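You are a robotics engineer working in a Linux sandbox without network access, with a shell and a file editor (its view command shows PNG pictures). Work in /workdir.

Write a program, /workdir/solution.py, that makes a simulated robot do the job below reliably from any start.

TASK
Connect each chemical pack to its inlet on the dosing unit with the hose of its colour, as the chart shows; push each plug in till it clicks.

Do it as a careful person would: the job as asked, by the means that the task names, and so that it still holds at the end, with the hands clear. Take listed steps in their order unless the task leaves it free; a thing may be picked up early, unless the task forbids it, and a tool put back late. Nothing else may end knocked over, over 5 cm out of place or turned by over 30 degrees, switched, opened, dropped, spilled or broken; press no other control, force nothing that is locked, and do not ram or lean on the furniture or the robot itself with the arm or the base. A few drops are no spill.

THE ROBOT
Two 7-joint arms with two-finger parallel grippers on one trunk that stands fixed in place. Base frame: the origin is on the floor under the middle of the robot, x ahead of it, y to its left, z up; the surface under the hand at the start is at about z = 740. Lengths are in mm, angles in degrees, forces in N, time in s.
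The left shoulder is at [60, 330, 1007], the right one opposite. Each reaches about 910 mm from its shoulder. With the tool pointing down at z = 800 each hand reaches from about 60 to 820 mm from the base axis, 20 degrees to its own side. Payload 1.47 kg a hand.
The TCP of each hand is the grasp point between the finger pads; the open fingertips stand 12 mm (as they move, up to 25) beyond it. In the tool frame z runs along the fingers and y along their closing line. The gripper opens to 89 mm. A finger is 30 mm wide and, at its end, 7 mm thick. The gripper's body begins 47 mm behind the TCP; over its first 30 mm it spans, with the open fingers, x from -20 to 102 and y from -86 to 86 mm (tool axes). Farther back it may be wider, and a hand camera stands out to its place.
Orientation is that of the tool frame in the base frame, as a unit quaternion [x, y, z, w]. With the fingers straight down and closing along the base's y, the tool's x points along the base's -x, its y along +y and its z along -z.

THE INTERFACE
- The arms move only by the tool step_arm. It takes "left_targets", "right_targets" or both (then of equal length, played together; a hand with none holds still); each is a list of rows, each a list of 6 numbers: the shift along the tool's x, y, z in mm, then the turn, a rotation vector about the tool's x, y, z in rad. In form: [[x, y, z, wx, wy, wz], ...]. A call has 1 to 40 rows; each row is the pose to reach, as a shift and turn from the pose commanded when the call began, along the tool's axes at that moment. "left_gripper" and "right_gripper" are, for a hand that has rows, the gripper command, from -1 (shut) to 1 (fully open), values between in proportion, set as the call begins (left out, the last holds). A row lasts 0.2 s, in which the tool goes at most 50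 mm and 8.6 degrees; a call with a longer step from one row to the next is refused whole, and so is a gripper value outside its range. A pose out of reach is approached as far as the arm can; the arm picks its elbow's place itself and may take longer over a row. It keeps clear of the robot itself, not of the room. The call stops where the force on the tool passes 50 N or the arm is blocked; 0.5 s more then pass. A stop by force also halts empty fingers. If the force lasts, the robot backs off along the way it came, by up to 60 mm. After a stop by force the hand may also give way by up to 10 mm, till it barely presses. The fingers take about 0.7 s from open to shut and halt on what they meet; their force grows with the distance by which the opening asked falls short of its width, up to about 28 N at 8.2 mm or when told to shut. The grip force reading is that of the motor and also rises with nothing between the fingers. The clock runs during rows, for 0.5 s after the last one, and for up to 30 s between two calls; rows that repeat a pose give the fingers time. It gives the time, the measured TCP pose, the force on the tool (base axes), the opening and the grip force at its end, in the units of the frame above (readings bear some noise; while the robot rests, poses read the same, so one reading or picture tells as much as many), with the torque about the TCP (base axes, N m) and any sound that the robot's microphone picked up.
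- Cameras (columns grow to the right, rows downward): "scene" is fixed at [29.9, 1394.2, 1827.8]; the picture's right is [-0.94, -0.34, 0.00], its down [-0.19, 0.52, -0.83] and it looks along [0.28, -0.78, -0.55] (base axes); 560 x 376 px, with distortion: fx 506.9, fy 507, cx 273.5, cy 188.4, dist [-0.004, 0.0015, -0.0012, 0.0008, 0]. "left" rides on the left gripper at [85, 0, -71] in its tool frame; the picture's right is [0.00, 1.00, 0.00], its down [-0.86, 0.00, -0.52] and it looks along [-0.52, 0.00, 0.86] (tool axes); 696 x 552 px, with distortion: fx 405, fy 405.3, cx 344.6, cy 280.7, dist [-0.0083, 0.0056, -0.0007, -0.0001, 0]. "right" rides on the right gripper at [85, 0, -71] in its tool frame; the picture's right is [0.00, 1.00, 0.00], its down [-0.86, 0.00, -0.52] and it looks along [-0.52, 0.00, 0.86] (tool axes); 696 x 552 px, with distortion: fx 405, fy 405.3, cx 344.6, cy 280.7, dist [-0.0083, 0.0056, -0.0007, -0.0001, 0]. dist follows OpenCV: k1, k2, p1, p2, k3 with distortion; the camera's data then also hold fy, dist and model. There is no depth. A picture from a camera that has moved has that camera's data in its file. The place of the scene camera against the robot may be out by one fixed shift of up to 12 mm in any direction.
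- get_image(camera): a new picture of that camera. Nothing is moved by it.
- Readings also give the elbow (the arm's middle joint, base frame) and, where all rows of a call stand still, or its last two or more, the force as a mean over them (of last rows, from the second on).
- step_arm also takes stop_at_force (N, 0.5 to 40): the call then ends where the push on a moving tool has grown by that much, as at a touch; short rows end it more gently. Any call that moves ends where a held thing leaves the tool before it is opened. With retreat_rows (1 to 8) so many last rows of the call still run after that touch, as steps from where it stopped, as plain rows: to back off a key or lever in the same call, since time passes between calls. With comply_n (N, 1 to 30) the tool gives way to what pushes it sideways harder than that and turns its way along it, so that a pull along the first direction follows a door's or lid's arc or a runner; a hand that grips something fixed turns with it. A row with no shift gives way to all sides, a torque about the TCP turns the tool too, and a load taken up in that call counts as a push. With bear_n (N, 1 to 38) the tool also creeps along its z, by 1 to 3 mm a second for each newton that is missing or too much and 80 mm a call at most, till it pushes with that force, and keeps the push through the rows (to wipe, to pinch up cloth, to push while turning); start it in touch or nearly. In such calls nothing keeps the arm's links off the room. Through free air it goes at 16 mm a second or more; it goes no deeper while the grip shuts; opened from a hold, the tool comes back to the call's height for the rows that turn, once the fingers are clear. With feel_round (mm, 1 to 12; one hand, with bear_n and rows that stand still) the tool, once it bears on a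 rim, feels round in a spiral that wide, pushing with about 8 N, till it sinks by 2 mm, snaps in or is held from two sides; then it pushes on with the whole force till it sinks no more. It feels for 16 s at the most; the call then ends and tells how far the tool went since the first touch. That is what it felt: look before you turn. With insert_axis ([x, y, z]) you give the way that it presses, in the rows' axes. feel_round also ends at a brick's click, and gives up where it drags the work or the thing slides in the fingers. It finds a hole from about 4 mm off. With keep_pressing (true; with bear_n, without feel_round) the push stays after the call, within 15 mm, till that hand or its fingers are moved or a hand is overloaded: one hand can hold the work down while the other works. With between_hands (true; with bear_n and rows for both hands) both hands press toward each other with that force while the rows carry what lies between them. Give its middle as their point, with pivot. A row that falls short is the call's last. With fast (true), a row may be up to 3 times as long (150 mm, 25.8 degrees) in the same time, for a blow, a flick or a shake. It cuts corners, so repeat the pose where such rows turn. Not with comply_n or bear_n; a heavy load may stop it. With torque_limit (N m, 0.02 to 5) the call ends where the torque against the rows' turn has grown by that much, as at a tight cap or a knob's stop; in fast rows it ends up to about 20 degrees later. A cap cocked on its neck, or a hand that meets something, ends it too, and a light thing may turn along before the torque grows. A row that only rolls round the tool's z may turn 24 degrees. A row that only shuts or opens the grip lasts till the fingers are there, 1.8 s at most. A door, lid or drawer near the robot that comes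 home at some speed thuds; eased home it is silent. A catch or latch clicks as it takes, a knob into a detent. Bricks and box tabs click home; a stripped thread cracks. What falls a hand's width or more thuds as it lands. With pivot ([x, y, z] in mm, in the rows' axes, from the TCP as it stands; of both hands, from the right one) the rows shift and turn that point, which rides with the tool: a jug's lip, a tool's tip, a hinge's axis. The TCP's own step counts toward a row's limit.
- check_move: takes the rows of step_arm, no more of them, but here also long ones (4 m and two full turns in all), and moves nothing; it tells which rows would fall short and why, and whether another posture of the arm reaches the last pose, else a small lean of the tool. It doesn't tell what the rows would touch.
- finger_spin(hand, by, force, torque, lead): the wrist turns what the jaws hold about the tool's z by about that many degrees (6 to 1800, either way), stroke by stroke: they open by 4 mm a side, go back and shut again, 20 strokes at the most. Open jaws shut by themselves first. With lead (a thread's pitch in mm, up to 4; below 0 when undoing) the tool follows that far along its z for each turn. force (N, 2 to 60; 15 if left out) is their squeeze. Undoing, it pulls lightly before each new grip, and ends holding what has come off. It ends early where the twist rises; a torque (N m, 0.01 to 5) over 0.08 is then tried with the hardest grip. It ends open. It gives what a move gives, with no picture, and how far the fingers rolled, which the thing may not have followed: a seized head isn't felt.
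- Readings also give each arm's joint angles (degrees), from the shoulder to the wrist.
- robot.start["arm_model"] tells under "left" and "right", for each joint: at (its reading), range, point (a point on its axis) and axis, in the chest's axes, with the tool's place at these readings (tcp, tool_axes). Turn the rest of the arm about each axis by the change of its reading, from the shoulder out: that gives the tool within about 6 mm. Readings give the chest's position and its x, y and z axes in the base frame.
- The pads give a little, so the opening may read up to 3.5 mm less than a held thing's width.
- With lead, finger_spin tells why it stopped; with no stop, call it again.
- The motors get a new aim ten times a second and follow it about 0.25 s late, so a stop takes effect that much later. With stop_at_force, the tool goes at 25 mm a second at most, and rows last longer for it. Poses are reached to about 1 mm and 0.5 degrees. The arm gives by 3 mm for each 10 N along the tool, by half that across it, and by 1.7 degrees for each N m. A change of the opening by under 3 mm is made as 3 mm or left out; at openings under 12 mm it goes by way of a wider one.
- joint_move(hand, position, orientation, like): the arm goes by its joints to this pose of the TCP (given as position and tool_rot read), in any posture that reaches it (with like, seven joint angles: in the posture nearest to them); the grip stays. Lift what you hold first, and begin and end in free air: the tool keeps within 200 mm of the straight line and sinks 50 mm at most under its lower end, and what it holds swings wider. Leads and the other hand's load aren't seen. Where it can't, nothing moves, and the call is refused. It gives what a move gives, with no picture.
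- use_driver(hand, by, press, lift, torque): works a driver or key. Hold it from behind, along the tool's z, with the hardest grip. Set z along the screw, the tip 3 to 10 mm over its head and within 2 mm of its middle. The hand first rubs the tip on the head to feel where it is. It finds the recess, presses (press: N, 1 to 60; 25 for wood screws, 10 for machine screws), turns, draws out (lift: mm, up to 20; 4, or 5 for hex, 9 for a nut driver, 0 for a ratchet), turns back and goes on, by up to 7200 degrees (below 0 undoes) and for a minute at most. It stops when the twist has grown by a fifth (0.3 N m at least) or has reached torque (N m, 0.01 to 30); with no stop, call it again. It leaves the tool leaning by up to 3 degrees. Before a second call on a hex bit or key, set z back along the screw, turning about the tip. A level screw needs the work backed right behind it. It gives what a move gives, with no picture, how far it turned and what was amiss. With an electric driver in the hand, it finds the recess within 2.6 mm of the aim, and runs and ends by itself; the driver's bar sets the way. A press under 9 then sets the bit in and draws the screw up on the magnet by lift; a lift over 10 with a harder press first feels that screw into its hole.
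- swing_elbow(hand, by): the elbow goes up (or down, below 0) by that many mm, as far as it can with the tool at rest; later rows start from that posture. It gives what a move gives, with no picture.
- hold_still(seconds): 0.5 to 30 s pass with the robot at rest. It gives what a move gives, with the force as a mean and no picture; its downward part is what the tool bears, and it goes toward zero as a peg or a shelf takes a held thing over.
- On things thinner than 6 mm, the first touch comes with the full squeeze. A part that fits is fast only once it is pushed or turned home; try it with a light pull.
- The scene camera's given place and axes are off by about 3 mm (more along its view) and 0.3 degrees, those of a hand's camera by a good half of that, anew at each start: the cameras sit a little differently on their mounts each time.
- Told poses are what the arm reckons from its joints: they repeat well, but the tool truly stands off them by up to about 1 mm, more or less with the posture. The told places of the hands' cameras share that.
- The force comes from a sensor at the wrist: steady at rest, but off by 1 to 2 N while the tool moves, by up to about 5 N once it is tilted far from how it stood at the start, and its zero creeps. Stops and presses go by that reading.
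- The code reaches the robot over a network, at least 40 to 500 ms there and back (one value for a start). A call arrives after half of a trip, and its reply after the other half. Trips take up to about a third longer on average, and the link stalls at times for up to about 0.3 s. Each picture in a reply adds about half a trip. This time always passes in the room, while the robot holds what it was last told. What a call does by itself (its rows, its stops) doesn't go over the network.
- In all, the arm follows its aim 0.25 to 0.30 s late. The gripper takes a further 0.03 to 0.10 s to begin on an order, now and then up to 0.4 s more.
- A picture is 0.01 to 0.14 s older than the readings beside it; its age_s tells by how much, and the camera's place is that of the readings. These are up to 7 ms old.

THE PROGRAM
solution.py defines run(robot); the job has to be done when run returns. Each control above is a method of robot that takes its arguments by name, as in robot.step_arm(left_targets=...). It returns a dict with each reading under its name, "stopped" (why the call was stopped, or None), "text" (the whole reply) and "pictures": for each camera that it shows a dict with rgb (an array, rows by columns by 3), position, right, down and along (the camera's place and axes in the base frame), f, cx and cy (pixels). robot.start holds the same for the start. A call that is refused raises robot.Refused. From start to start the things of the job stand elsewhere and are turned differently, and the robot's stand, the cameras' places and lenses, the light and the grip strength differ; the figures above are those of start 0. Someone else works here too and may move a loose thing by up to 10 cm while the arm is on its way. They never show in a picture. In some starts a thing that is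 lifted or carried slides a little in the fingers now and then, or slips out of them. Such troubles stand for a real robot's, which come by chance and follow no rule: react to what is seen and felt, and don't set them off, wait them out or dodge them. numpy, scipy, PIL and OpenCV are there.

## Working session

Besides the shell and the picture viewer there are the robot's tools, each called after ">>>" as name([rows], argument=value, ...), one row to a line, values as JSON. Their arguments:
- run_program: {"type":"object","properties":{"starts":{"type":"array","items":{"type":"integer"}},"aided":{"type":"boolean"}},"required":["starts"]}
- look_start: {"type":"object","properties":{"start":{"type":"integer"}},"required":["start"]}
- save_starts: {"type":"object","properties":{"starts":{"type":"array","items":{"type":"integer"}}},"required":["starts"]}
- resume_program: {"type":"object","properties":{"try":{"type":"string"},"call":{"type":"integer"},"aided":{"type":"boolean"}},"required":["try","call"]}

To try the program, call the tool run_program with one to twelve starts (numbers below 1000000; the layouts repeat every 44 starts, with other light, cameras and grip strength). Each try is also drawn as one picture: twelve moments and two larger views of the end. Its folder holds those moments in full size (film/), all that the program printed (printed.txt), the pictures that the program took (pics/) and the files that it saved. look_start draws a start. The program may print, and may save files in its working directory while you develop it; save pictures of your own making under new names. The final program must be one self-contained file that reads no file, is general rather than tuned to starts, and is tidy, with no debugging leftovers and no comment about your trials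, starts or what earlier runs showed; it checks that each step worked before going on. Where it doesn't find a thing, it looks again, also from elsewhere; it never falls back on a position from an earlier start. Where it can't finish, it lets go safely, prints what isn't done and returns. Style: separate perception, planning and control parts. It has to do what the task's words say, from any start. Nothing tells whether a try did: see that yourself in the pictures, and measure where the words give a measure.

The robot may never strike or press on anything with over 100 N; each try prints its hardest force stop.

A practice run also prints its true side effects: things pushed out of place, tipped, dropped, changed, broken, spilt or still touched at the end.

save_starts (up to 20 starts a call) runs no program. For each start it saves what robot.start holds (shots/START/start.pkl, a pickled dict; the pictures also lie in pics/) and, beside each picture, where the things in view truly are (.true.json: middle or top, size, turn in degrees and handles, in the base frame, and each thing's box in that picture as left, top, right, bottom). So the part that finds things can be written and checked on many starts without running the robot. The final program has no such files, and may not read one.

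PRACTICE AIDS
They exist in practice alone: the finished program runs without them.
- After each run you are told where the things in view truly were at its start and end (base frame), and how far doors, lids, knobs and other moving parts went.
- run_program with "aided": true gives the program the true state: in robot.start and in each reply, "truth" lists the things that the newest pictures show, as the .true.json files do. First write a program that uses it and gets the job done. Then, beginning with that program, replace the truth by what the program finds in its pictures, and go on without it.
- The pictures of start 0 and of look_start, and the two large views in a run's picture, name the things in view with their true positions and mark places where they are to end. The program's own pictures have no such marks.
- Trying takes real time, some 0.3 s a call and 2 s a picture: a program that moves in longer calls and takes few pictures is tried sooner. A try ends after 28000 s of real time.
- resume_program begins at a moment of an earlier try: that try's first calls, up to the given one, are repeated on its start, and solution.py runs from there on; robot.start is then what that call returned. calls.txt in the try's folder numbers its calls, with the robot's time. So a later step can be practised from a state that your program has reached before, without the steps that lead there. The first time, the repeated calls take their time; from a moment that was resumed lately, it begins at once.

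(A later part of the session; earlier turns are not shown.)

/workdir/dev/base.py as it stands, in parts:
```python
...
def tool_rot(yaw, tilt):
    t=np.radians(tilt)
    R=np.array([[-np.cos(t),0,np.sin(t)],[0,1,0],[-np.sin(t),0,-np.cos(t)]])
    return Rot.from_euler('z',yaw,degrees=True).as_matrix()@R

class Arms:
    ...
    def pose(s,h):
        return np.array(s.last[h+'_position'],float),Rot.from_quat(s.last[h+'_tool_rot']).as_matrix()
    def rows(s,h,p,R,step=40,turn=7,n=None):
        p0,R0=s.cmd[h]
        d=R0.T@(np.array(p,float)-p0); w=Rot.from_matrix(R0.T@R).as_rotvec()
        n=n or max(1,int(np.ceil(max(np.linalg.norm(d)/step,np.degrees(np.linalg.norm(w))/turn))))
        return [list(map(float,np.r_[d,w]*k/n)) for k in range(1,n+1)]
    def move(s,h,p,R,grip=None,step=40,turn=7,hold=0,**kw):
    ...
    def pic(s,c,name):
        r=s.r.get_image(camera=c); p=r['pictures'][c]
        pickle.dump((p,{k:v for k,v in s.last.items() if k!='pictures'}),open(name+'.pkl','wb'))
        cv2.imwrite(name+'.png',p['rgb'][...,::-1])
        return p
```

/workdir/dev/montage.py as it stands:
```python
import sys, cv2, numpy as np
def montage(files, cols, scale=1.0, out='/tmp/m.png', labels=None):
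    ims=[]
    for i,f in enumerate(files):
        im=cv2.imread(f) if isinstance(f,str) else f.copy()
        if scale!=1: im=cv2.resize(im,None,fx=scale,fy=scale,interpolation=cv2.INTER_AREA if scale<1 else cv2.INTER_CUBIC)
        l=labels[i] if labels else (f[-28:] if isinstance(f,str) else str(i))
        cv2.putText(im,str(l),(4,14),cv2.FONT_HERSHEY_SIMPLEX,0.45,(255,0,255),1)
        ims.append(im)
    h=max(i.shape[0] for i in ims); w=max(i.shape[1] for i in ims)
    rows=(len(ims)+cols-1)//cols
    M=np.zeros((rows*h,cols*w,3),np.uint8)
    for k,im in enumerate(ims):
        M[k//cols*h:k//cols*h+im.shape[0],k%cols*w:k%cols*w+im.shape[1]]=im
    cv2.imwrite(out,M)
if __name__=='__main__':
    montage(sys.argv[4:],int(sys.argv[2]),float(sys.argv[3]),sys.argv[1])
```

```bash
cd /workdir/runs/006_start3; grep -E "^left|^right" printed.txt | cut -c1-260; grep -v -E "^left|^right" printed.txt | cut -c1-100; python3 ../../dev/montage.py /tmp/m1.png 3 1 a0.png a1.png a2.png a3.png a4.png a5.png a6.png a8.png s1.png
```

```text
right -> [ 330 -250 1100] got [ 330.  -249.4 1100.3] err deg 0.00 stop None open 88.9 F [-0.1, -0.4, -0.1] J [46.4, -40.7, -18.9, 127.4, -12.2, 91.7, -148.5] pics [] t 2.2 wall 1.0
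left -> [384.2 327.5 830.4] got [384.  327.8 830. ] err deg 0.23 stop None open 27.6 F [-0.3, 0.0, 0.5] J [26.4, -8.0, -13.7, 151.0, -32.9, 49.8, -47.8] pics [] t 5.6 wall 1.5
left -> [384.2 327.5 770.4] got [383.9 326.9 770.4] err deg 0.36 stop None open 27.6 F [-0.5, -0.1, 0.6] J [25.2, 3.2, -14.1, 151.9, -37.4, 38.2, -41.9] pics [] t 8.7 wall 1.3
left -> [384.2 327.5 770.4] got [383.5 326.9 770.2] err deg 0.36 stop None open 17.7 F [-0.6, -0.1, 0.6] J [25.2, 3.2, -14.1, 151.9, -37.4, 38.2, -41.9] pics [] t 10.2 wall 1.1
left -> [384.2 327.5 830.4] got [383.7 327.2 830.6] err deg 0.36 stop None open 17.7 F [-0.3, -0.2, 0.5] J [25.8, -8.1, -12.9, 151.0, -32.8, 49.8, -48.0] pics [] t 11.6 wall 1.8
left -> [444.4 325.  812.4] got [444.4 325.1 812.5] err deg 0.17 stop None open 17.7 F [0.1, -1.1, 0.4] J [24.8, -4.4, -35.5, 161.7, -49.6, -2.8, -141.1] pics [] t 15.1 wall 5.3
left -> [463.4 325.  812.4] got [464.6 325.6 812.7] err deg 0.26 stop None open 17.7 F [0.8, 0.7, -0.3] J [32.2, -1.6, -39.0, 160.0, -33.2, -3.3, -153.5] pics [] t 16.2 wall 1.7
left -> [465.4 325.  812.4] got [465.8 324.8 812.2] err deg 0.13 stop None open 17.7 F [-0.1, -0.2, 0.1] J [33.4, -1.3, -39.5, 159.9, -30.4, -3.4, -155.5] pics [] t 17.6 wall 1.9
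left -> [467.4 325.  812.4] got [467.3 324.8 812.3] err deg 0.17 stop None open 17.7 F [-0.1, -0.1, 0.2] J [34.4, -1.1, -39.9, 159.8, -27.6, -3.4, -157.7] pics [] t 18.7 wall 1.7
left -> [469.4 325.  812.4] got [469.2 324.6 812.3] err deg 0.17 stop None open 17.7 F [-0.1, -0.2, 0.0] J [35.4, -0.8, -40.2, 159.7, -24.8, -3.4, -159.9] pics [] t 20.0 wall 1.7
left -> [471.4 325.  812.4] got [470.6 324.8 812.4] err deg 0.17 stop None open 17.7 F [-0.3, -0.1, -0.1] J [36.2, -0.6, -40.4, 159.6, -22.0, -3.5, -162.0] pics [] t 21.1 wall 1.6
left -> [473.4 325.  812.4] got [473.  324.9 812.3] err deg 0.29 stop None open 17.7 F [-0.1, -0.3, -0.1] J [37.0, -0.3, -40.5, 159.4, -18.7, -3.5, -164.5] pics [] t 22.4 wall 2.1
left -> [475.4 325.  812.4] got [474.5 324.6 811.9] err deg 0.16 stop None open 17.7 F [-0.7, 0.2, -0.2] J [37.7, 0.1, -40.2, 159.2, -15.2, -3.4, -167.0] pics [] t 23.6 wall 2.0
left -> [477.4 325.  812.4] got [476.2 324.8 811.6] err deg 0.26 stop None open 17.7 F [-3.8, 0.4, 1.8] J [37.9, 0.4, -39.4, 159.1, -10.9, -3.5, -170.4] pics [] t 24.8 wall 1.8
left -> [479.4 325.  812.4] got [476.7 324.9 811.8] err deg 0.28 stop None open 17.7 F [-4.7, -0.2, 1.0] J [37.9, 0.3, -38.7, 158.9, -7.6, -3.1, -173.2] pics [] t 26.0 wall 1.3
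left -> [481.4 325.  812.4] got [479.6 324.8 811.8] err deg 0.27 stop None open 17.7 F [-3.1, 0.4, -0.3] J [37.6, 0.9, -37.3, 158.4, -3.1, -3.0, -176.4] pics [] t 27.2 wall 1.6
left -> [483.4 325.  812.4] got [480.6 324.8 811.8] err deg 0.43 stop None open 17.7 F [-6.0, 0.3, 1.5] J [36.3, 1.1, -35.9, 158.2, -3.1, -2.8, -176.4] pics [] t 28.4 wall 2.0
left -> [485.4 325.  812.4] got [481.4 324.8 811.9] err deg 0.50 stop None open 17.7 F [-9.5, -0.1, 3.7] J [33.8, 1.2, -33.4, 158.0, -3.1, -2.6, -176.3] pics [] t 29.6 wall 1.4
left -> [487.4 325.  812.4] got [481.9 324.8 811.9] err deg 0.51 stop None open 17.7 F [-12.5, -0.7, 5.1] J [27.8, 1.2, -27.6, 157.7, -3.4, -2.4, -176.2] pics [] t 30.8 wall 1.6
left -> [484.4 325.  812.4] got [481.8 324.8 811.8] err deg 0.42 stop None open 17.7 F [-4.9, -0.5, 0.2] J [24.6, 1.1, -24.3, 157.9, -3.1, -2.7, -176.5] pics [] t 32.5 wall 2.3
left -> [482.4 325.  812.4] got [481.6 324.8 811.8] err deg 0.19 stop None open 17.7 F [-0.7, 0.2, -3.2] J [23.8, 1.1, -23.5, 158.1, -3.0, -2.9, -176.5] pics [] t 33.9 wall 1.9
left -> [483.4 325.  812.4] got [483.2 324.8 812.5] err deg 0.19 stop None open 29.6 F [-0.3, -0.1, 0.0] J [23.7, 1.2, -23.4, 157.8, -2.9, -2.7, -176.5] pics [] t 35.3 wall 1.1
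left -> [467.4 325.  872.4] got [467.5 324.7 872.1] err deg 0.16 stop None open 29.6 F [-0.4, 0.1, 0.2] J [23.5, -15.3, -27.2, 158.5, -25.8, 12.3, -160.1] pics [] t 36.5 wall 0.7
[] {'stopped': None, 't': 10.2, 'left_position': [383.5, 326.9, 770.2], 'left_tool_rot': [0.719, -0.
[] {'stopped': None, 't': 17.6, 'left_position': [465.8, 324.8, 812.2], 'left_tool_rot': [0.0, 0.978
[] {'stopped': None, 't': 18.7, 'left_position': [467.3, 324.8, 812.3], 'left_tool_rot': [-0.001, 0.
[] {'stopped': None, 't': 20.0, 'left_position': [469.2, 324.6, 812.3], 'left_tool_rot': [-0.001, 0.
[] {'stopped': None, 't': 21.1, 'left_position': [470.6, 324.8, 812.4], 'left_tool_rot': [-0.001, 0.
[] {'stopped': None, 't': 22.4, 'left_position': [473.0, 324.9, 812.3], 'left_tool_rot': [-0.001, 0.
[] {'stopped': None, 't': 23.6, 'left_position': [474.5, 324.6, 811.9], 'left_tool_rot': [-0.001, 0.
[] {'stopped': None, 't': 24.8, 'left_position': [476.2, 324.8, 811.6], 'left_tool_rot': [0.0, 0.978
[] {'stopped': None, 't': 26.0, 'left_position': [476.7, 324.9, 811.8], 'left_tool_rot': [0.001, 0.9
[] {'stopped': None, 't': 27.2, 'left_position': [479.6, 324.8, 811.8], 'left_tool_rot': [-0.001, 0.
[] {'stopped': None, 't': 28.4, 'left_position': [480.6, 324.8, 811.8], 'left_tool_rot': [-0.001, 0.
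[] {'stopped': None, 't': 29.6, 'left_position': [481.4, 324.8, 811.9], 'left_tool_rot': [-0.001, 0.
[] {'stopped': None, 't': 30.8, 'left_position': [481.9, 324.8, 811.9], 'left_tool_rot': [0.0, 0.979
[] {'stopped': None, 't': 32.5, 'left_position': [481.8, 324.8, 811.8], 'left_tool_rot': [0.0, 0.979
[] {'stopped': None, 't': 33.9, 'left_position': [481.6, 324.8, 811.8], 'left_tool_rot': [-0.001, 0.
[] {'stopped': None, 't': 35.3, 'left_position': [483.2, 324.8, 812.5], 'left_tool_rot': [-0.001, 0.
```

View /tmp/m1.png

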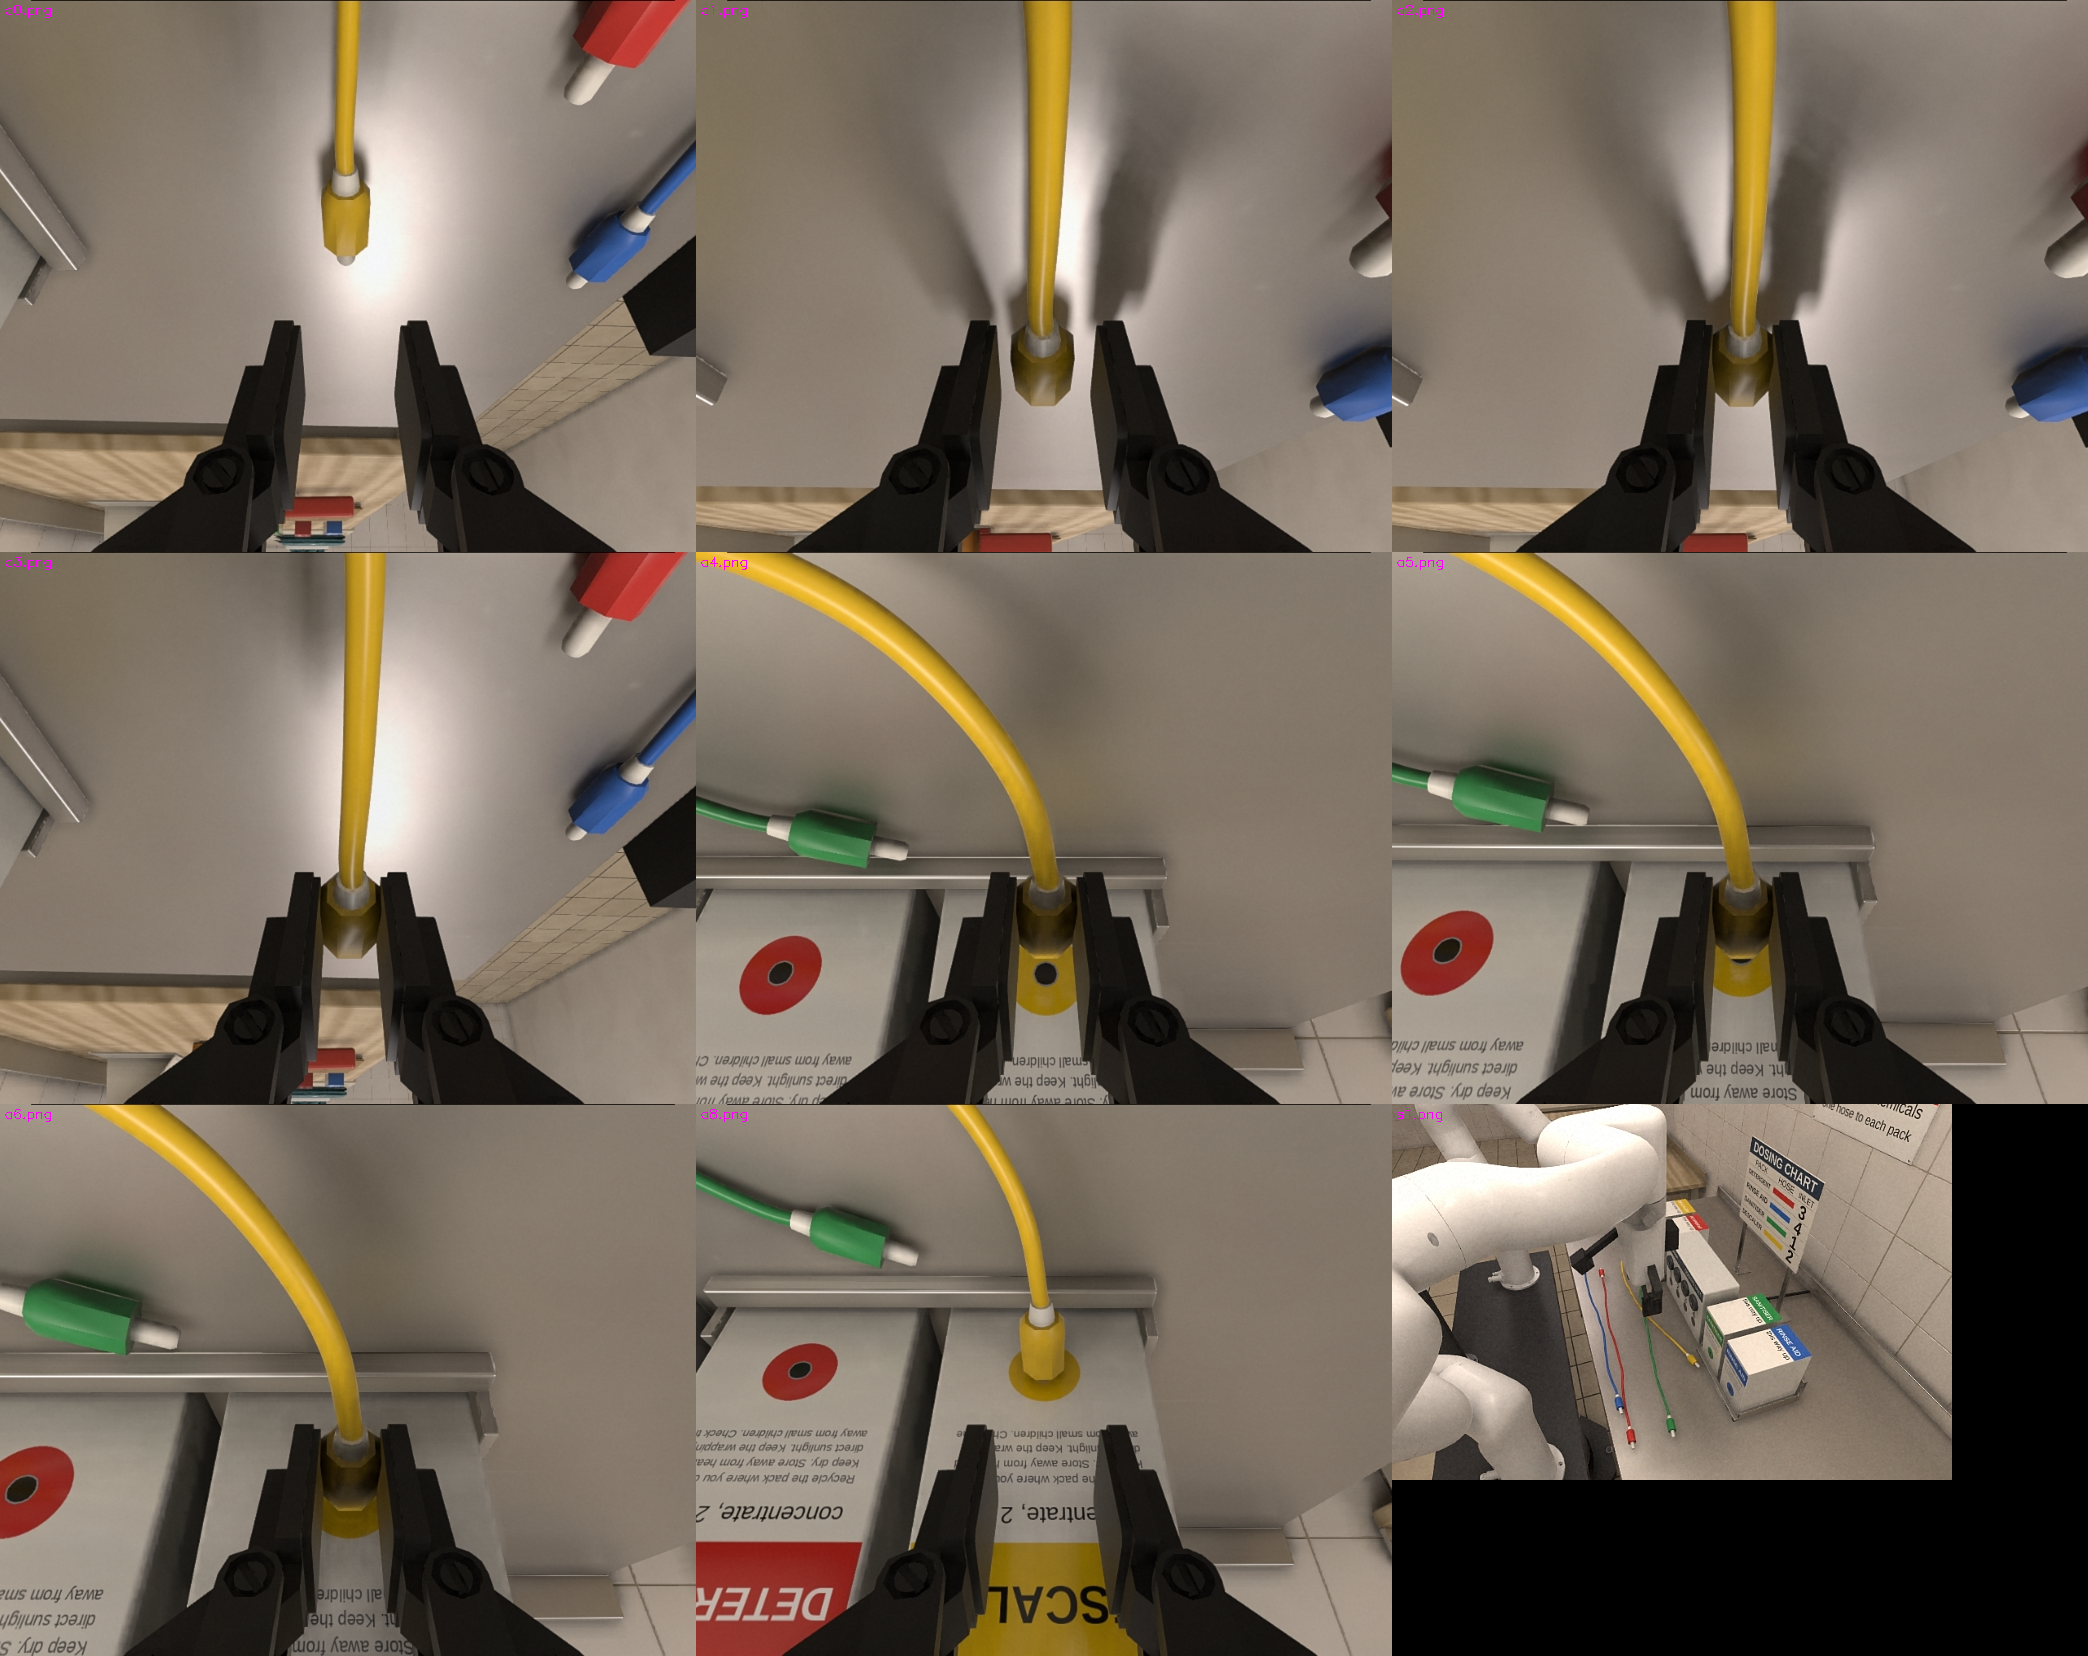

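```bash
cd /workdir; sed -n 24,30p runs/006_start3/calls.txt; cat > dev/e4.py <<'E'
def run(robot):
    A=Arms(robot)
    R=tool_rot(0,24); Q=np.array([487.4,325,812.4]); A.cmd['left']=(Q,R)
    for k in range(2,14,2):
        r=A.move('left',Q+[k,0,0],R,step=2,hold=2)
        print({k:v for k,v in r.items() if k not in('truth','text','pictures') and not k.startswith(('right','chest','left'))}, r['left_ft_torque'])
        if r['stopped'] or r['left_wrist_force'][0]<-33: break
    A.pic('left','a6')
    for k in (-4,-7,-9,-11,-13):
        r=A.move('left',Q+[k,0,0],R,step=2,hold=2)
        if r['left_wrist_force'][0]>8: break
    r=A.move('left',Q+[-5,0,0],R,hold=2)
    r=A.move('left',Q+[-5,0,0],R,grip=30,hold=2)
    A.move('left',Q+[-20,0,60],R); A.pic('left','a8')
E
cat dev/base.py dev/e4.py > solution.py
```

```text
24 28.4 s step_arm
25 29.6 s step_arm
26 30.8 s step_arm
27 30.9 s get_image
28 32.5 s step_arm
29 33.9 s step_arm
30 35.3 s step_arm
```

>>> resume_program(try="runs/006_start3", call=26)

```text
start 3: the program ran to its end; ended at 46 s after 13 calls; force stops 0; side effects: none; picture: runs/007_start3/film.png
truly, at the start (base frame, mm): red hose middle [294.0, -31.0, 744.0]; red hose plug middle [320.0, 260.0, 749.0], turned 86.0 degrees; red hose plug middle [267.0, -323.0, 749.0], turned 15.0 degrees; blue hose middle [266.0, 57.0, 744.0]; blue hose plug middle [271.0, 350.0, 749.0], turned 170.0 degrees; blue hose plug middle [262.0, -236.0, 749.0], turned 16.0 degrees; green hose middle [410.0, -42.0, 745.0]; green hose plug middle [474.0, 244.0, 749.0], turned -109.0 degrees; green hose plug middle [359.0, -329.0, 749.0], turned 16.0 degrees; yellow hose middle [438.0, 53.0, 744.0]; yellow hose plug middle [383.0, 341.0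, 749.0], turned 75.0 degrees; yellow hose plug middle [475.0, -236.0, 749.0], turned 3.0 degrees; detergent pack middle [585.0, 215.0, 825.0], turned -90.0 degrees; sanitiser pack middle [585.0, -195.0, 825.0], turned -90.0 degrees; descaler pack middle [585.0, 325.0, 825.0], turned -90.0 degrees; rinse aid pack middle [585.0, -305.0, 825.0], turned -90.0 degrees
truly, at the end (base frame, mm): red hose middle [294.0, -31.0, 744.0]; red hose plug middle [320.0, 260.0, 749.0], turned 86.0 degrees; red hose plug middle [267.0, -323.0, 749.0], turned 15.0 degrees; blue hose middle [266.0, 57.0, 744.0]; blue hose plug middle [262.0, -236.0, 749.0], turned 16.0 degrees; green hose middle [396.0, -36.0, 745.0]; green hose plug middle [471.0, 245.0, 749.0], turned -15.0 degrees; green hose plug middle [359.0, -327.0, 749.0], turned 96.0 degrees; yellow hose middle [417.0, 105.0, 754.0]; yellow hose plug middle [496.0, 325.0, 790.0], turned -23.0 degrees; yellow hose plug middle [473.0, -175.0, 749.0], turned -163.0 degrees; descaler pack middle [584.0, 325.0, 825.0], turned -90.0 degrees; detergent pack middle [585.0, 215.0, 825.0], turned -90.0 degrees; sanitiser pack middle [585.0, -195.0, 825.0], turned -90.0 degrees; rinse aid pack middle [585.0, -305.0, 825.0], turned -90.0 degrees
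left -> [489.4 325.  812.4] got [482.7 324.7 812. ] err deg 0.51 stop None open 17.7 F [-16.1, -0.3, 6.9] J [23.6, 1.3, -23.4, 157.5, -3.6, -2.1, -176.1] pics [] t 32.0 wall 1.2
{'stopped': None, 't': 32.0} [0.01, 0.07, 0.04]
left -> [491.4 325.  812.4] got [487.4 324.8 811.8] err deg 0.50 stop None open 17.7 F [-9.4, -0.2, 2.2] J [16.9, 2.0, -16.6, 156.7, -3.2, -2.2, -176.3] pics [] t 33.2 wall 1.8
{'stopped': None, 't': 33.2, 'heard': 'snap'} [0.02, 0.05, 0.05]
left -> [493.4 325.  812.4] got [487.4 324.8 811.8] err deg 0.51 stop None open 17.7 F [-12.7, -0.2, 4.0] J [14.7, 2.0, -14.5, 156.7, -3.4, -2.1, -176.2] pics [] t 34.4 wall 1.1
{'stopped': None, 't': 34.4} [0.0, 0.03, 0.05]
left -> [495.4 325.  812.4] got [487.5 324.8 811.8] err deg 0.59 stop None open 17.7 F [-16.6, -0.9, 5.7] J [10.5, 2.0, -10.3, 156.5, -3.4, -1.7, -176.3] pics [] t 35.6 wall 1.2
{'stopped': None, 't': 35.6} [-0.02, 0.05, 0.03]
left -> [497.4 325.  812.4] got [488.2 324.5 811.6] err deg 0.94 stop None open 17.7 F [-18.7, 0.5, 7.0] J [7.4, 2.1, -7.3, 156.2, -3.5, -1.3, -176.3] pics [] t 36.8 wall 2.0
{'stopped': None, 't': 36.8} [0.02, 0.1, 0.05]
left -> [499.4 325.  812.4] got [488.2 324.5 811.6] err deg 1.05 stop None open 17.7 F [-22.7, -0.6, 9.1] J [4.4, 2.1, -4.3, 156.1, -3.6, -1.1, -176.3] pics [] t 38.0 wall 1.4
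{'stopped': None, 't': 38.0} [0.0, 0.11, 0.05]
left -> [483.4 325.  812.4] got [485.1 324.9 811.2] err deg 0.24 stop None open 17.7 F [6.2, -0.4, -5.2] J [3.8, 1.7, -4.2, 157.6, -5.0, -3.5, -175.3] pics [] t 40.8 wall 4.8
left -> [480.4 325.  812.4] got [483.8 325.  811. ] err deg 0.39 stop None open 17.7 F [8.8, 0.1, -6.6] J [4.0, 1.5, -4.5, 157.9, -5.8, -3.7, -174.5] pics [] t 42.2 wall 2.8
left -> [482.4 325.  812.4] got [483.8 325.  811.1] err deg 0.29 stop None open 17.7 F [5.1, 0.2, -4.8] J [4.0, 1.5, -4.6, 157.8, -6.2, -3.5, -174.2] pics [] t 43.4 wall 1.6
left -> [482.4 325.  812.4] got [483.9 325.  811.1] err deg 0.20 stop None open 29.6 F [-0.2, -0.2, 0.2] J [3.9, 1.5, -4.5, 157.7, -6.1, -3.4, -174.3] pics [] t 45.2 wall 1.8
left -> [467.4 325.  872.4] got [466.2 325.  872.7] err deg 0.26 stop None open 29.6 F [0.0, -0.2, -0.1] J [11.3, -14.9, -13.0, 159.6, -13.2, 11.0, -169.5] pics [] t 46.4 wall 0.8
```

```bash
cd /workdir; cat > dev/e5.py <<'E'
def both(A,pl,Rl,pr,Rr):
    n=max(len(A.rows('left',pl,Rl)),len(A.rows('right',pr,Rr)))
    A.last=A.r.step_arm(left_targets=A.rows('left',pl,Rl,n=n),right_targets=A.rows('right',pr,Rr,n=n))
    A.cmd={'left':(np.array(pl,float),Rl),'right':(np.array(pr,float),Rr)}
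    print('both',np.round(A.pose('left')[0]-pl,1),np.round(A.pose('right')[0]-pr,1),A.last['left_joint angles'],A.last['right_joint angles'])
def run(robot):
    A=Arms(robot); R=tool_rot(0,24)
    both(A,[330,150,1000],R,[330,-150,1000],R)
    A.pic('left','w_l'); A.pic('right','w_r')
    T=A.r.get_image(camera='scene')['truth']+robot.start['truth']+A.r.get_image(camera='left')['truth']+A.r.get_image(camera='right')['truth']
    t=[t for t in T if 'pack' in t['name']][0]
    F=t['centre'][0]-75; c=t['centre'][1]-{'des':315,'det':205,'san':-205,'rin':-315}[t['name'][:3]]
    pickle.dump((F,c),open('Fc.pkl','wb'))
    both(A,[F-110,c+270,870],R,[F-110,c-270,870],R); A.pic('left','n0_l'); A.pic('right','n0_r')
    both(A,[F-110,c+140,870],R,[F-110,c-140,870],R); A.pic('left','n1_l'); A.pic('right','n1_r')
    both(A,[F-110,c+0,870],R,[F-150,c-300,1000],R); A.pic('left','n2_l')
    both(A,[F-120,c+0,1120],tool_rot(0,52),[F-150,c-300,1000],R); A.pic('left','chart')
    both(A,[F-150,c+300,1000],R,[F-150,c-300,1000],R)
    both(A,[F-150,c+300,1000],R,[F-110,c,870],R); A.pic('right','n2_r')
    R2=tool_rot(0,-15)
    both(A,[F-130,c+230,1070],R2,[F-130,c-230,1070],R2); A.pic('left','o_l'); A.pic('right','o_r')
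    for h,s in(('left',1),('right',-1)):
        for yaw,y in((90,300),(90,500),(0,400),(-30,300),(-60,200),(150,250),(180,250),(-90,-100),(90,-100),(0,-300)):
            r1=A.rows(h,[F-200,c+s*y,900],tool_rot(s*yaw/2,0),n=1)+A.rows(h,[F-200,c+s*y,830],tool_rot(s*yaw*.99,24),n=1)+A.rows(h,[F-200,c+s*y,770],tool_rot(s*yaw*.99,24),n=1)
            print(h,yaw,y,robot.check_move(**{h+'_targets':r1})['text'][:150])
E
cat dev/base.py dev/e5.py > solution.py
```

```text
(no output)
```

>>> run_program(starts=[0,1,2,5,6,7,9,15,20,21,26,28], aided=true)

```text
start 0: the program ran to its end; ended at 29 s after 42 calls; force stops 0; side effects: none; picture: runs/008_start0/film.png
truly, at the start (base frame, mm): red hose middle [497.0, -98.0, 745.0]; red hose plug middle [570.0, 178.0, 749.0], turned -115.0 degrees; red hose plug middle [514.0, -385.0, 749.0], turned -175.0 degrees; blue hose middle [412.0, -32.0, 744.0]; blue hose plug middle [376.0, 259.0, 749.0], turned 178.0 degrees; blue hose plug middle [450.0, -322.0, 749.0], turned 23.0 degrees; green hose middle [562.0, -14.0, 744.0]; green hose plug middle [537.0, 277.0, 749.0], turned 174.0 degrees; green hose plug middle [563.0, -306.0, 749.0], turned 40.0 degrees; yellow hose middle [520.0, 131.0, 745.0]; yellow hose plug middle [488.0, 422.0, 749.0], turned 122.0 degrees; yellow hose plug middle [584.0, -153.0, 749.0], turned -75.0 degrees
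truly, at the end (base frame, mm): red hose middle [497.0, -98.0, 745.0]; red hose plug middle [570.0, 178.0, 749.0], turned -115.0 degrees; red hose plug middle [514.0, -385.0, 749.0], turned -175.0 degrees; blue hose middle [412.0, -32.0, 744.0]; blue hose plug middle [376.0, 259.0, 749.0], turned 178.0 degrees; blue hose plug middle [450.0, -322.0, 749.0], turned 23.0 degrees; green hose middle [562.0, -14.0, 744.0]; green hose plug middle [537.0, 277.0, 749.0], turned 174.0 degrees; green hose plug middle [563.0, -306.0, 749.0], turned 40.0 degrees; yellow hose middle [520.0, 131.0, 745.0]; yellow hose plug middle [488.0, 422.0, 749.0], turned 122.0 degrees; yellow hose plug middle [584.0, -153.0, 749.0], turned -75.0 degrees; sanitiser pack middle [685.0, -195.0, 825.0], turned -90.0 degrees; detergent pack middle [685.0, 215.0, 825.0], turned -90.0 degrees; rinse aid pack middle [685.0, -305.0, 825.0], turned -90.0 degrees; descaler pack middle [685.0, 325.0, 825.0], turned -90.0 degrees
5.6, -0.6, 155.3, -20.8, 54.3, -126.5] [57.1, -46.5, -11.2, 154.5, -30.8, 58.4, -118.4]
both [-0.3 -0.7  0. ] [-0.1 -1.   0.7] [36.0, -7.8, -32.1, 151.4, -25.8, 12.6, -152.6] [54.8, -9.0, -49.1, 149.8, -36.0, 14.8, -142.2]
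both [-0.2 -0.6 -0.4] [0.  0.3 0.4] [41.1, -0.5, -18.6, 143.0, -31.3, 17.7, -129.3] [61.7, 1.0, -36.7, 141.1, -30.8, 18.6, -127.3]
both [-0.4 -0.9 -0.9] [-0.2 -0.1 -0.3] [48.6, 12.1, -9.9, 125.8, -29.7, 26.7, -115.8] [50.8, -40.3, -38.9, 146.4, -41.0, 48.7, -143.2]
both [-0.4 -0.3  0.3] [-0.1 -0.5 -0.1] [56.2, -13.0, -7.9, 122.4, -57.3, 46.3, -99.5] [50.8, -40.2, -38.8, 146.2, -40.9, 48.9, -143.2]
both [-0.7 -0.5 -1.1] [-0.1 -0.5 -0.1] [49.4, -41.9, -40.5, 146.7, -41.5, 49.1, -145.8] [50.8, -40.2, -38.9, 146.2, -40.9, 48.9, -143.2]
both [-0.3 -1.2 -0.3] [-0.4 -0.7 -0.3] [49.5, -41.8, -40.5, 146.5, -41.3, 49.3, -145.8] [69.1, 15.6, -29.0, 123.6, -19.7, 26.1, -121.4]
both [-0.2 -0.1 -0.2] [ 0.2  0.4 -0.3] [67.3, 6.2, -60.5, 94.4, 7.3, 97.5, -173.9] [46.3, 5.0, -35.5, 93.4, 5.9, 97.3, -169.5]
left 90 300 every row is in reach
left 90 500 every row is in reach
left 0 400 left hand would fall short: row 3 (row 3: joint 7 at its end (1 is at the shoulder); short by 6.0 mm and 0.0 degrees; another posture of the arm reach
left -30 300 every row is in reach
left -60 200 left hand would fall short: row 2, 3 (row 2: joint 7 at its end (1 is at the shoulder); short by 3.0 mm and 2.0 degrees; another posture of the arm re
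left 150 250 every row is in reach
left 180 250 every row is in reach
left -90 -100 left hand would fall short: row 3 (row 3: joint 7 at its end (1 is at the shoulder); short by 58.0 mm and 2.0 degrees; another posture of the arm reac
left 90 -100 every row is in reach
left 0 -300 left hand would fall short: row 1, 2, 3 (row 1: the arm would meet the other arm; short by 153.0 mm and 4.0 degrees; another posture of the arm reache
right 90 300 every row is in reach
right 90 500 every row is in reach
right 0 400 every row is in reach
right -30 300 every row is in reach
right -60 200 every row is in reach
right 150 250 every row is in reach
right 180 250 every row is in reach
right -90 -100 right hand would fall short: row 3 (row 3: joint 7 at its end (1 is at the shoulder); short by 50.0 mm and 1.0 degrees; another posture of the arm rea
right 90 -100 every row is in reach
right 0 -300 right hand would fall short: row 1, 2, 3 (row 1: the arm would meet the other arm; short by 158.0 mm and 4.0 degrees; another posture of the arm reach

start 1: the program ran to its end; ended at 32 s after 42 calls; force stops 0; side effects: none; picture: runs/008_start1/film.png
truly, at the start (base frame, mm): red hose middle [380.0, -141.0, 744.0]; red hose plug middle [325.0, 146.0, 749.0], turned 62.0 degrees; red hose plug middle [417.0, -429.0, 749.0], turned 23.0 degrees; blue hose middle [393.0, 60.0, 745.0]; blue hose plug middle [432.0, 349.0, 749.0], turned 175.0 degrees; blue hose plug middle [311.0, -219.0, 749.0], turned -25.0 degrees; green hose middle [494.0, 16.0, 745.0]; green hose plug middle [526.0, 304.0, 749.0], turned -14.0 degrees; green hose plug middle [474.0, -276.0, 749.0], turned 159.0 degrees; yellow hose middle [499.0, 91.0, 747.0]; yellow hose plug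 middle [456.0, 379.0, 749.0], turned -74.0 degrees; yellow hose plug middle [528.0, -200.0, 749.0], turned 0.0 degrees; detergent pack middle [635.0, 165.0, 825.0], turned -90.0 degrees; sanitiser pack middle [635.0, -245.0, 825.0], turned -90.0 degrees; descaler pack middle [635.0, 275.0, 825.0], turned -90.0 degrees
truly, at the end (base frame, mm): red hose middle [380.0, -141.0, 744.0]; red hose plug middle [325.0, 146.0, 749.0], turned 62.0 degrees; red hose plug middle [417.0, -429.0, 749.0], turned 23.0 degrees; blue hose middle [393.0, 60.0, 745.0]; blue hose plug middle [432.0, 349.0, 749.0], turned 175.0 degrees; blue hose plug middle [311.0, -219.0, 749.0], turned -25.0 degrees; green hose middle [494.0, 16.0, 745.0]; green hose plug middle [526.0, 304.0, 749.0], turned -14.0 degrees; green hose plug middle [474.0, -276.0, 749.0], turned 159.0 degrees; yellow hose middle [499.0, 91.0, 747.0]; yellow hose plug middle [456.0, 379.0, 749.0], turned -74.0 degrees; yellow hose plug middle [528.0, -200.0, 749.0], turned 0.0 degrees; detergent pack middle [635.0, 165.0, 825.0], turned -90.0 degrees; sanitiser pack middle [635.0, -245.0, 825.0], turned -90.0 degrees; descaler pack middle [635.0, 275.0, 825.0], turned -90.0 degrees; rinse aid pack middle [635.0, -355.0, 825.0], turned -90.0 degrees
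both [-0.4  0.4  0.4] [-0.5  0.2 -0.4] [60.3, -47.0, -13.9, 154.2, -32.9, 59.7, -116.7] [61.2, -47.1, -14.5, 154.1, -33.4, 60.0, -116.2]
both [-0.2  0.2 -0.1] [-0.6 -0.4  0.4] [50.8, -17.5, -40.3, 156.2, -50.3, 19.9, -125.4] [50.2, -26.2, -55.1, 158.2, -57.7, 22.0, -134.9]
both [-0.3 -0.5 -0.3] [-0.4  0.5 -0.6] [60.5, -4.2, -28.5, 145.2, -40.4, 22.8, -113.0] [61.0, -13.7, -41.4, 152.5, -49.8, 21.8, -117.1]
both [0.1 0.8 0. ] [-0.4  0.3 -0.4] [70.6, 12.5, -23.7, 125.7, -27.1, 29.1, -109.9] [45.9, -57.6, -39.1, 153.2, -46.1, 58.9, -146.0]
both [ 0.4 -0.3 -0.8] [-0.5  0.2 -0.5] [75.0, -10.9, -15.1, 119.1, -59.3, 56.3, -92.0] [45.8, -57.7, -39.1, 153.3, -46.1, 58.9, -146.0]
both [-0.4 -0.1  0.1] [-0.5  0.2 -0.4] [64.9, -56.4, -39.9, 151.2, -52.2, 63.9, -127.5] [45.8, -57.7, -39.1, 153.3, -46.1, 58.9, -146.0]
both [ 0.8 -0.7  0.3] [-0.4 -0.6  0.4] [65.0, -56.1, -40.0, 151.1, -52.2, 63.7, -127.5] [69.2, 2.6, -30.0, 137.9, -34.2, 24.8, -111.0]
both [ 0.4 -0.7  0.3] [ 0.3 -0.8  0.5] [100.6, -17.2, -72.1, 102.4, -8.8, 96.2, -148.7] [65.4, -13.0, -51.3, 106.3, -5.9, 96.1, -163.5]
left 90 300 every row is in reach
left 90 500 every row is in reach
left 0 400 every row is in reach
left -30 300 every row is in reach
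left -60 200 every row is in reach
left 150 250 every row is in reach
left 180 250 every row is in reach
left -90 -100 every row is in reach
left 90 -100 every row is in reach
left 0 -300 left hand would fall short: row 1, 2, 3 (row 1: the arm would meet the other arm; short by 159.0 mm and 5.0 degrees; another posture of the arm reache
right 90 300 every row is in reach
right 90 500 every row is in reach
right 0 400 every row is in reach
right -30 300 every row is in reach
right -60 200 right hand would fall short: row 2, 3 (row 2: joint 7 at its end (1 is at the shoulder); short by 10.0 mm and 6.0 degrees; another posture of the arm 
right 150 250 every row is in reach
right 180 250 every row is in reach
right -90 -100 every row is in reach
right 90 -100 every row is in reach
right 0 -300 right hand would fall short: row 1, 2, 3 (row 1: the arm would meet the other arm; short by 156.0 mm and 4.0 degrees; another posture of the arm reach

start 2: the program ran to its end; ended at 27 s after 42 calls; force stops 0; side effects: none; picture: runs/008_start2/film.png
truly, at the start (base frame, mm): red hose middle [382.0, 16.0, 744.0]; red hose plug middle [385.0, 309.0, 749.0], turned 94.0 degrees; red hose plug middle [379.0, -277.0, 749.0], turned 21.0 degrees; blue hose middle [312.0, 24.0, 744.0]; blue hose plug middle [305.0, 317.0, 749.0], turned 172.0 degrees; blue hose plug middle [321.0, -269.0, 749.0], turned 18.0 degrees; green hose middle [496.0, 84.0, 744.0]; green hose plug middle [523.0, 375.0, 749.0], turned 165.0 degrees; green hose plug middle [471.0, -208.0, 749.0], turned 6.0 degrees; yellow hose middle [468.0, 192.0, 744.0]; yellow hose plug middle [506.0, 483.0, 749.0], turned 163.0 degrees; yellow hose plug middle [429.0, -98.0, 749.0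], turned 20.0 degrees; sanitiser pack middle [635.0, -145.0, 825.0], turned -90.0 degrees; rinse aid pack middle [635.0, -255.0, 825.0], turned -90.0 degrees
truly, at the end (base frame, mm): red hose middle [382.0, 16.0, 744.0]; red hose plug middle [385.0, 309.0, 749.0], turned 94.0 degrees; red hose plug middle [379.0, -277.0, 749.0], turned 21.0 degrees; blue hose middle [312.0, 24.0, 744.0]; blue hose plug middle [305.0, 317.0, 749.0], turned 172.0 degrees; blue hose plug middle [321.0, -269.0, 749.0], turned 18.0 degrees; green hose middle [496.0, 84.0, 744.0]; green hose plug middle [523.0, 375.0, 749.0], turned 165.0 degrees; green hose plug middle [471.0, -208.0, 749.0], turned 6.0 degrees; yellow hose middle [468.0, 192.0, 744.0]; yellow hose plug middle [506.0, 483.0, 749.0], turned 163.0 degrees; yellow hose plug middle [429.0, -98.0, 749.0], turned 20.0 degrees; detergent pack middle [635.0, 265.0, 825.0], turned -90.0 degrees; sanitiser pack middle [635.0, -145.0, 825.0], turned -90.0 degrees; descaler pack middle [635.0, 375.0, 825.0], turned -90.0 degrees; rinse aid pack middle [635.0, -255.0, 825.0], turned -90.0 degrees
both [-0.3  0.6 -0.2] [ 0.  -0.2 -0.8] [60.8, -47.0, -14.3, 154.1, -33.2, 60.0, -116.7] [40.9, -45.9, 1.9, 155.7, -18.3, 53.6, -128.7]
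both [ 0.3 -0.4  0.1] [ 0.6 -0.2  0.4] [49.0, -27.5, -57.8, 158.2, -58.5, 21.8, -138.3] [27.3, -13.2, -11.8, 156.5, -34.3, 16.0, -133.4]
both [ 0.  -0.2  0.1] [-0.1  0.1 -0.4] [59.0, -16.0, -43.0, 153.9, -52.0, 21.8, -118.8] [33.4, -1.7, 1.3, 142.9, -36.4, 23.1, -113.5]
both [ 0.6  1.3 -0.1] [ 0.   0.2 -0.9] [69.2, 0.2, -32.4, 140.5, -36.8, 24.0, -111.3] [32.1, -41.0, -12.8, 153.4, -23.4, 46.4, -146.1]
both [-0.3 -0.1 -1.2] [ 0.   0.1 -1. ] [70.1, -28.4, -17.0, 134.2, -63.2, 54.2, -96.5] [32.1, -41.0, -12.8, 153.4, -23.4, 46.4, -146.1]
both [ 0.3 -1.   0.6] [ 0.   0.1 -1. ] [54.9, -67.1, -45.6, 151.4, -55.6, 68.7, -141.9] [32.1, -41.0, -12.8, 153.4, -23.4, 46.4, -146.1]
both [ 0.4 -0.9  0.6] [ 0.3 -1.1  0.6] [54.9, -67.1, -45.6, 151.4, -55.6, 68.7, -141.9] [40.7, 14.3, 8.8, 121.0, -37.3, 34.5, -101.8]
both [ 0.6 -0.7  0.4] [0.1 0.1 0. ] [89.5, -29.0, -66.3, 105.7, -19.5, 100.4, -151.9] [20.9, -2.8, -0.6, 101.5, 4.9, 95.3, -159.9]
left 90 300 every row is in reach
left 90 500 every row is in reach
left 0 400 every row is in reach
left -30 300 every row is in reach
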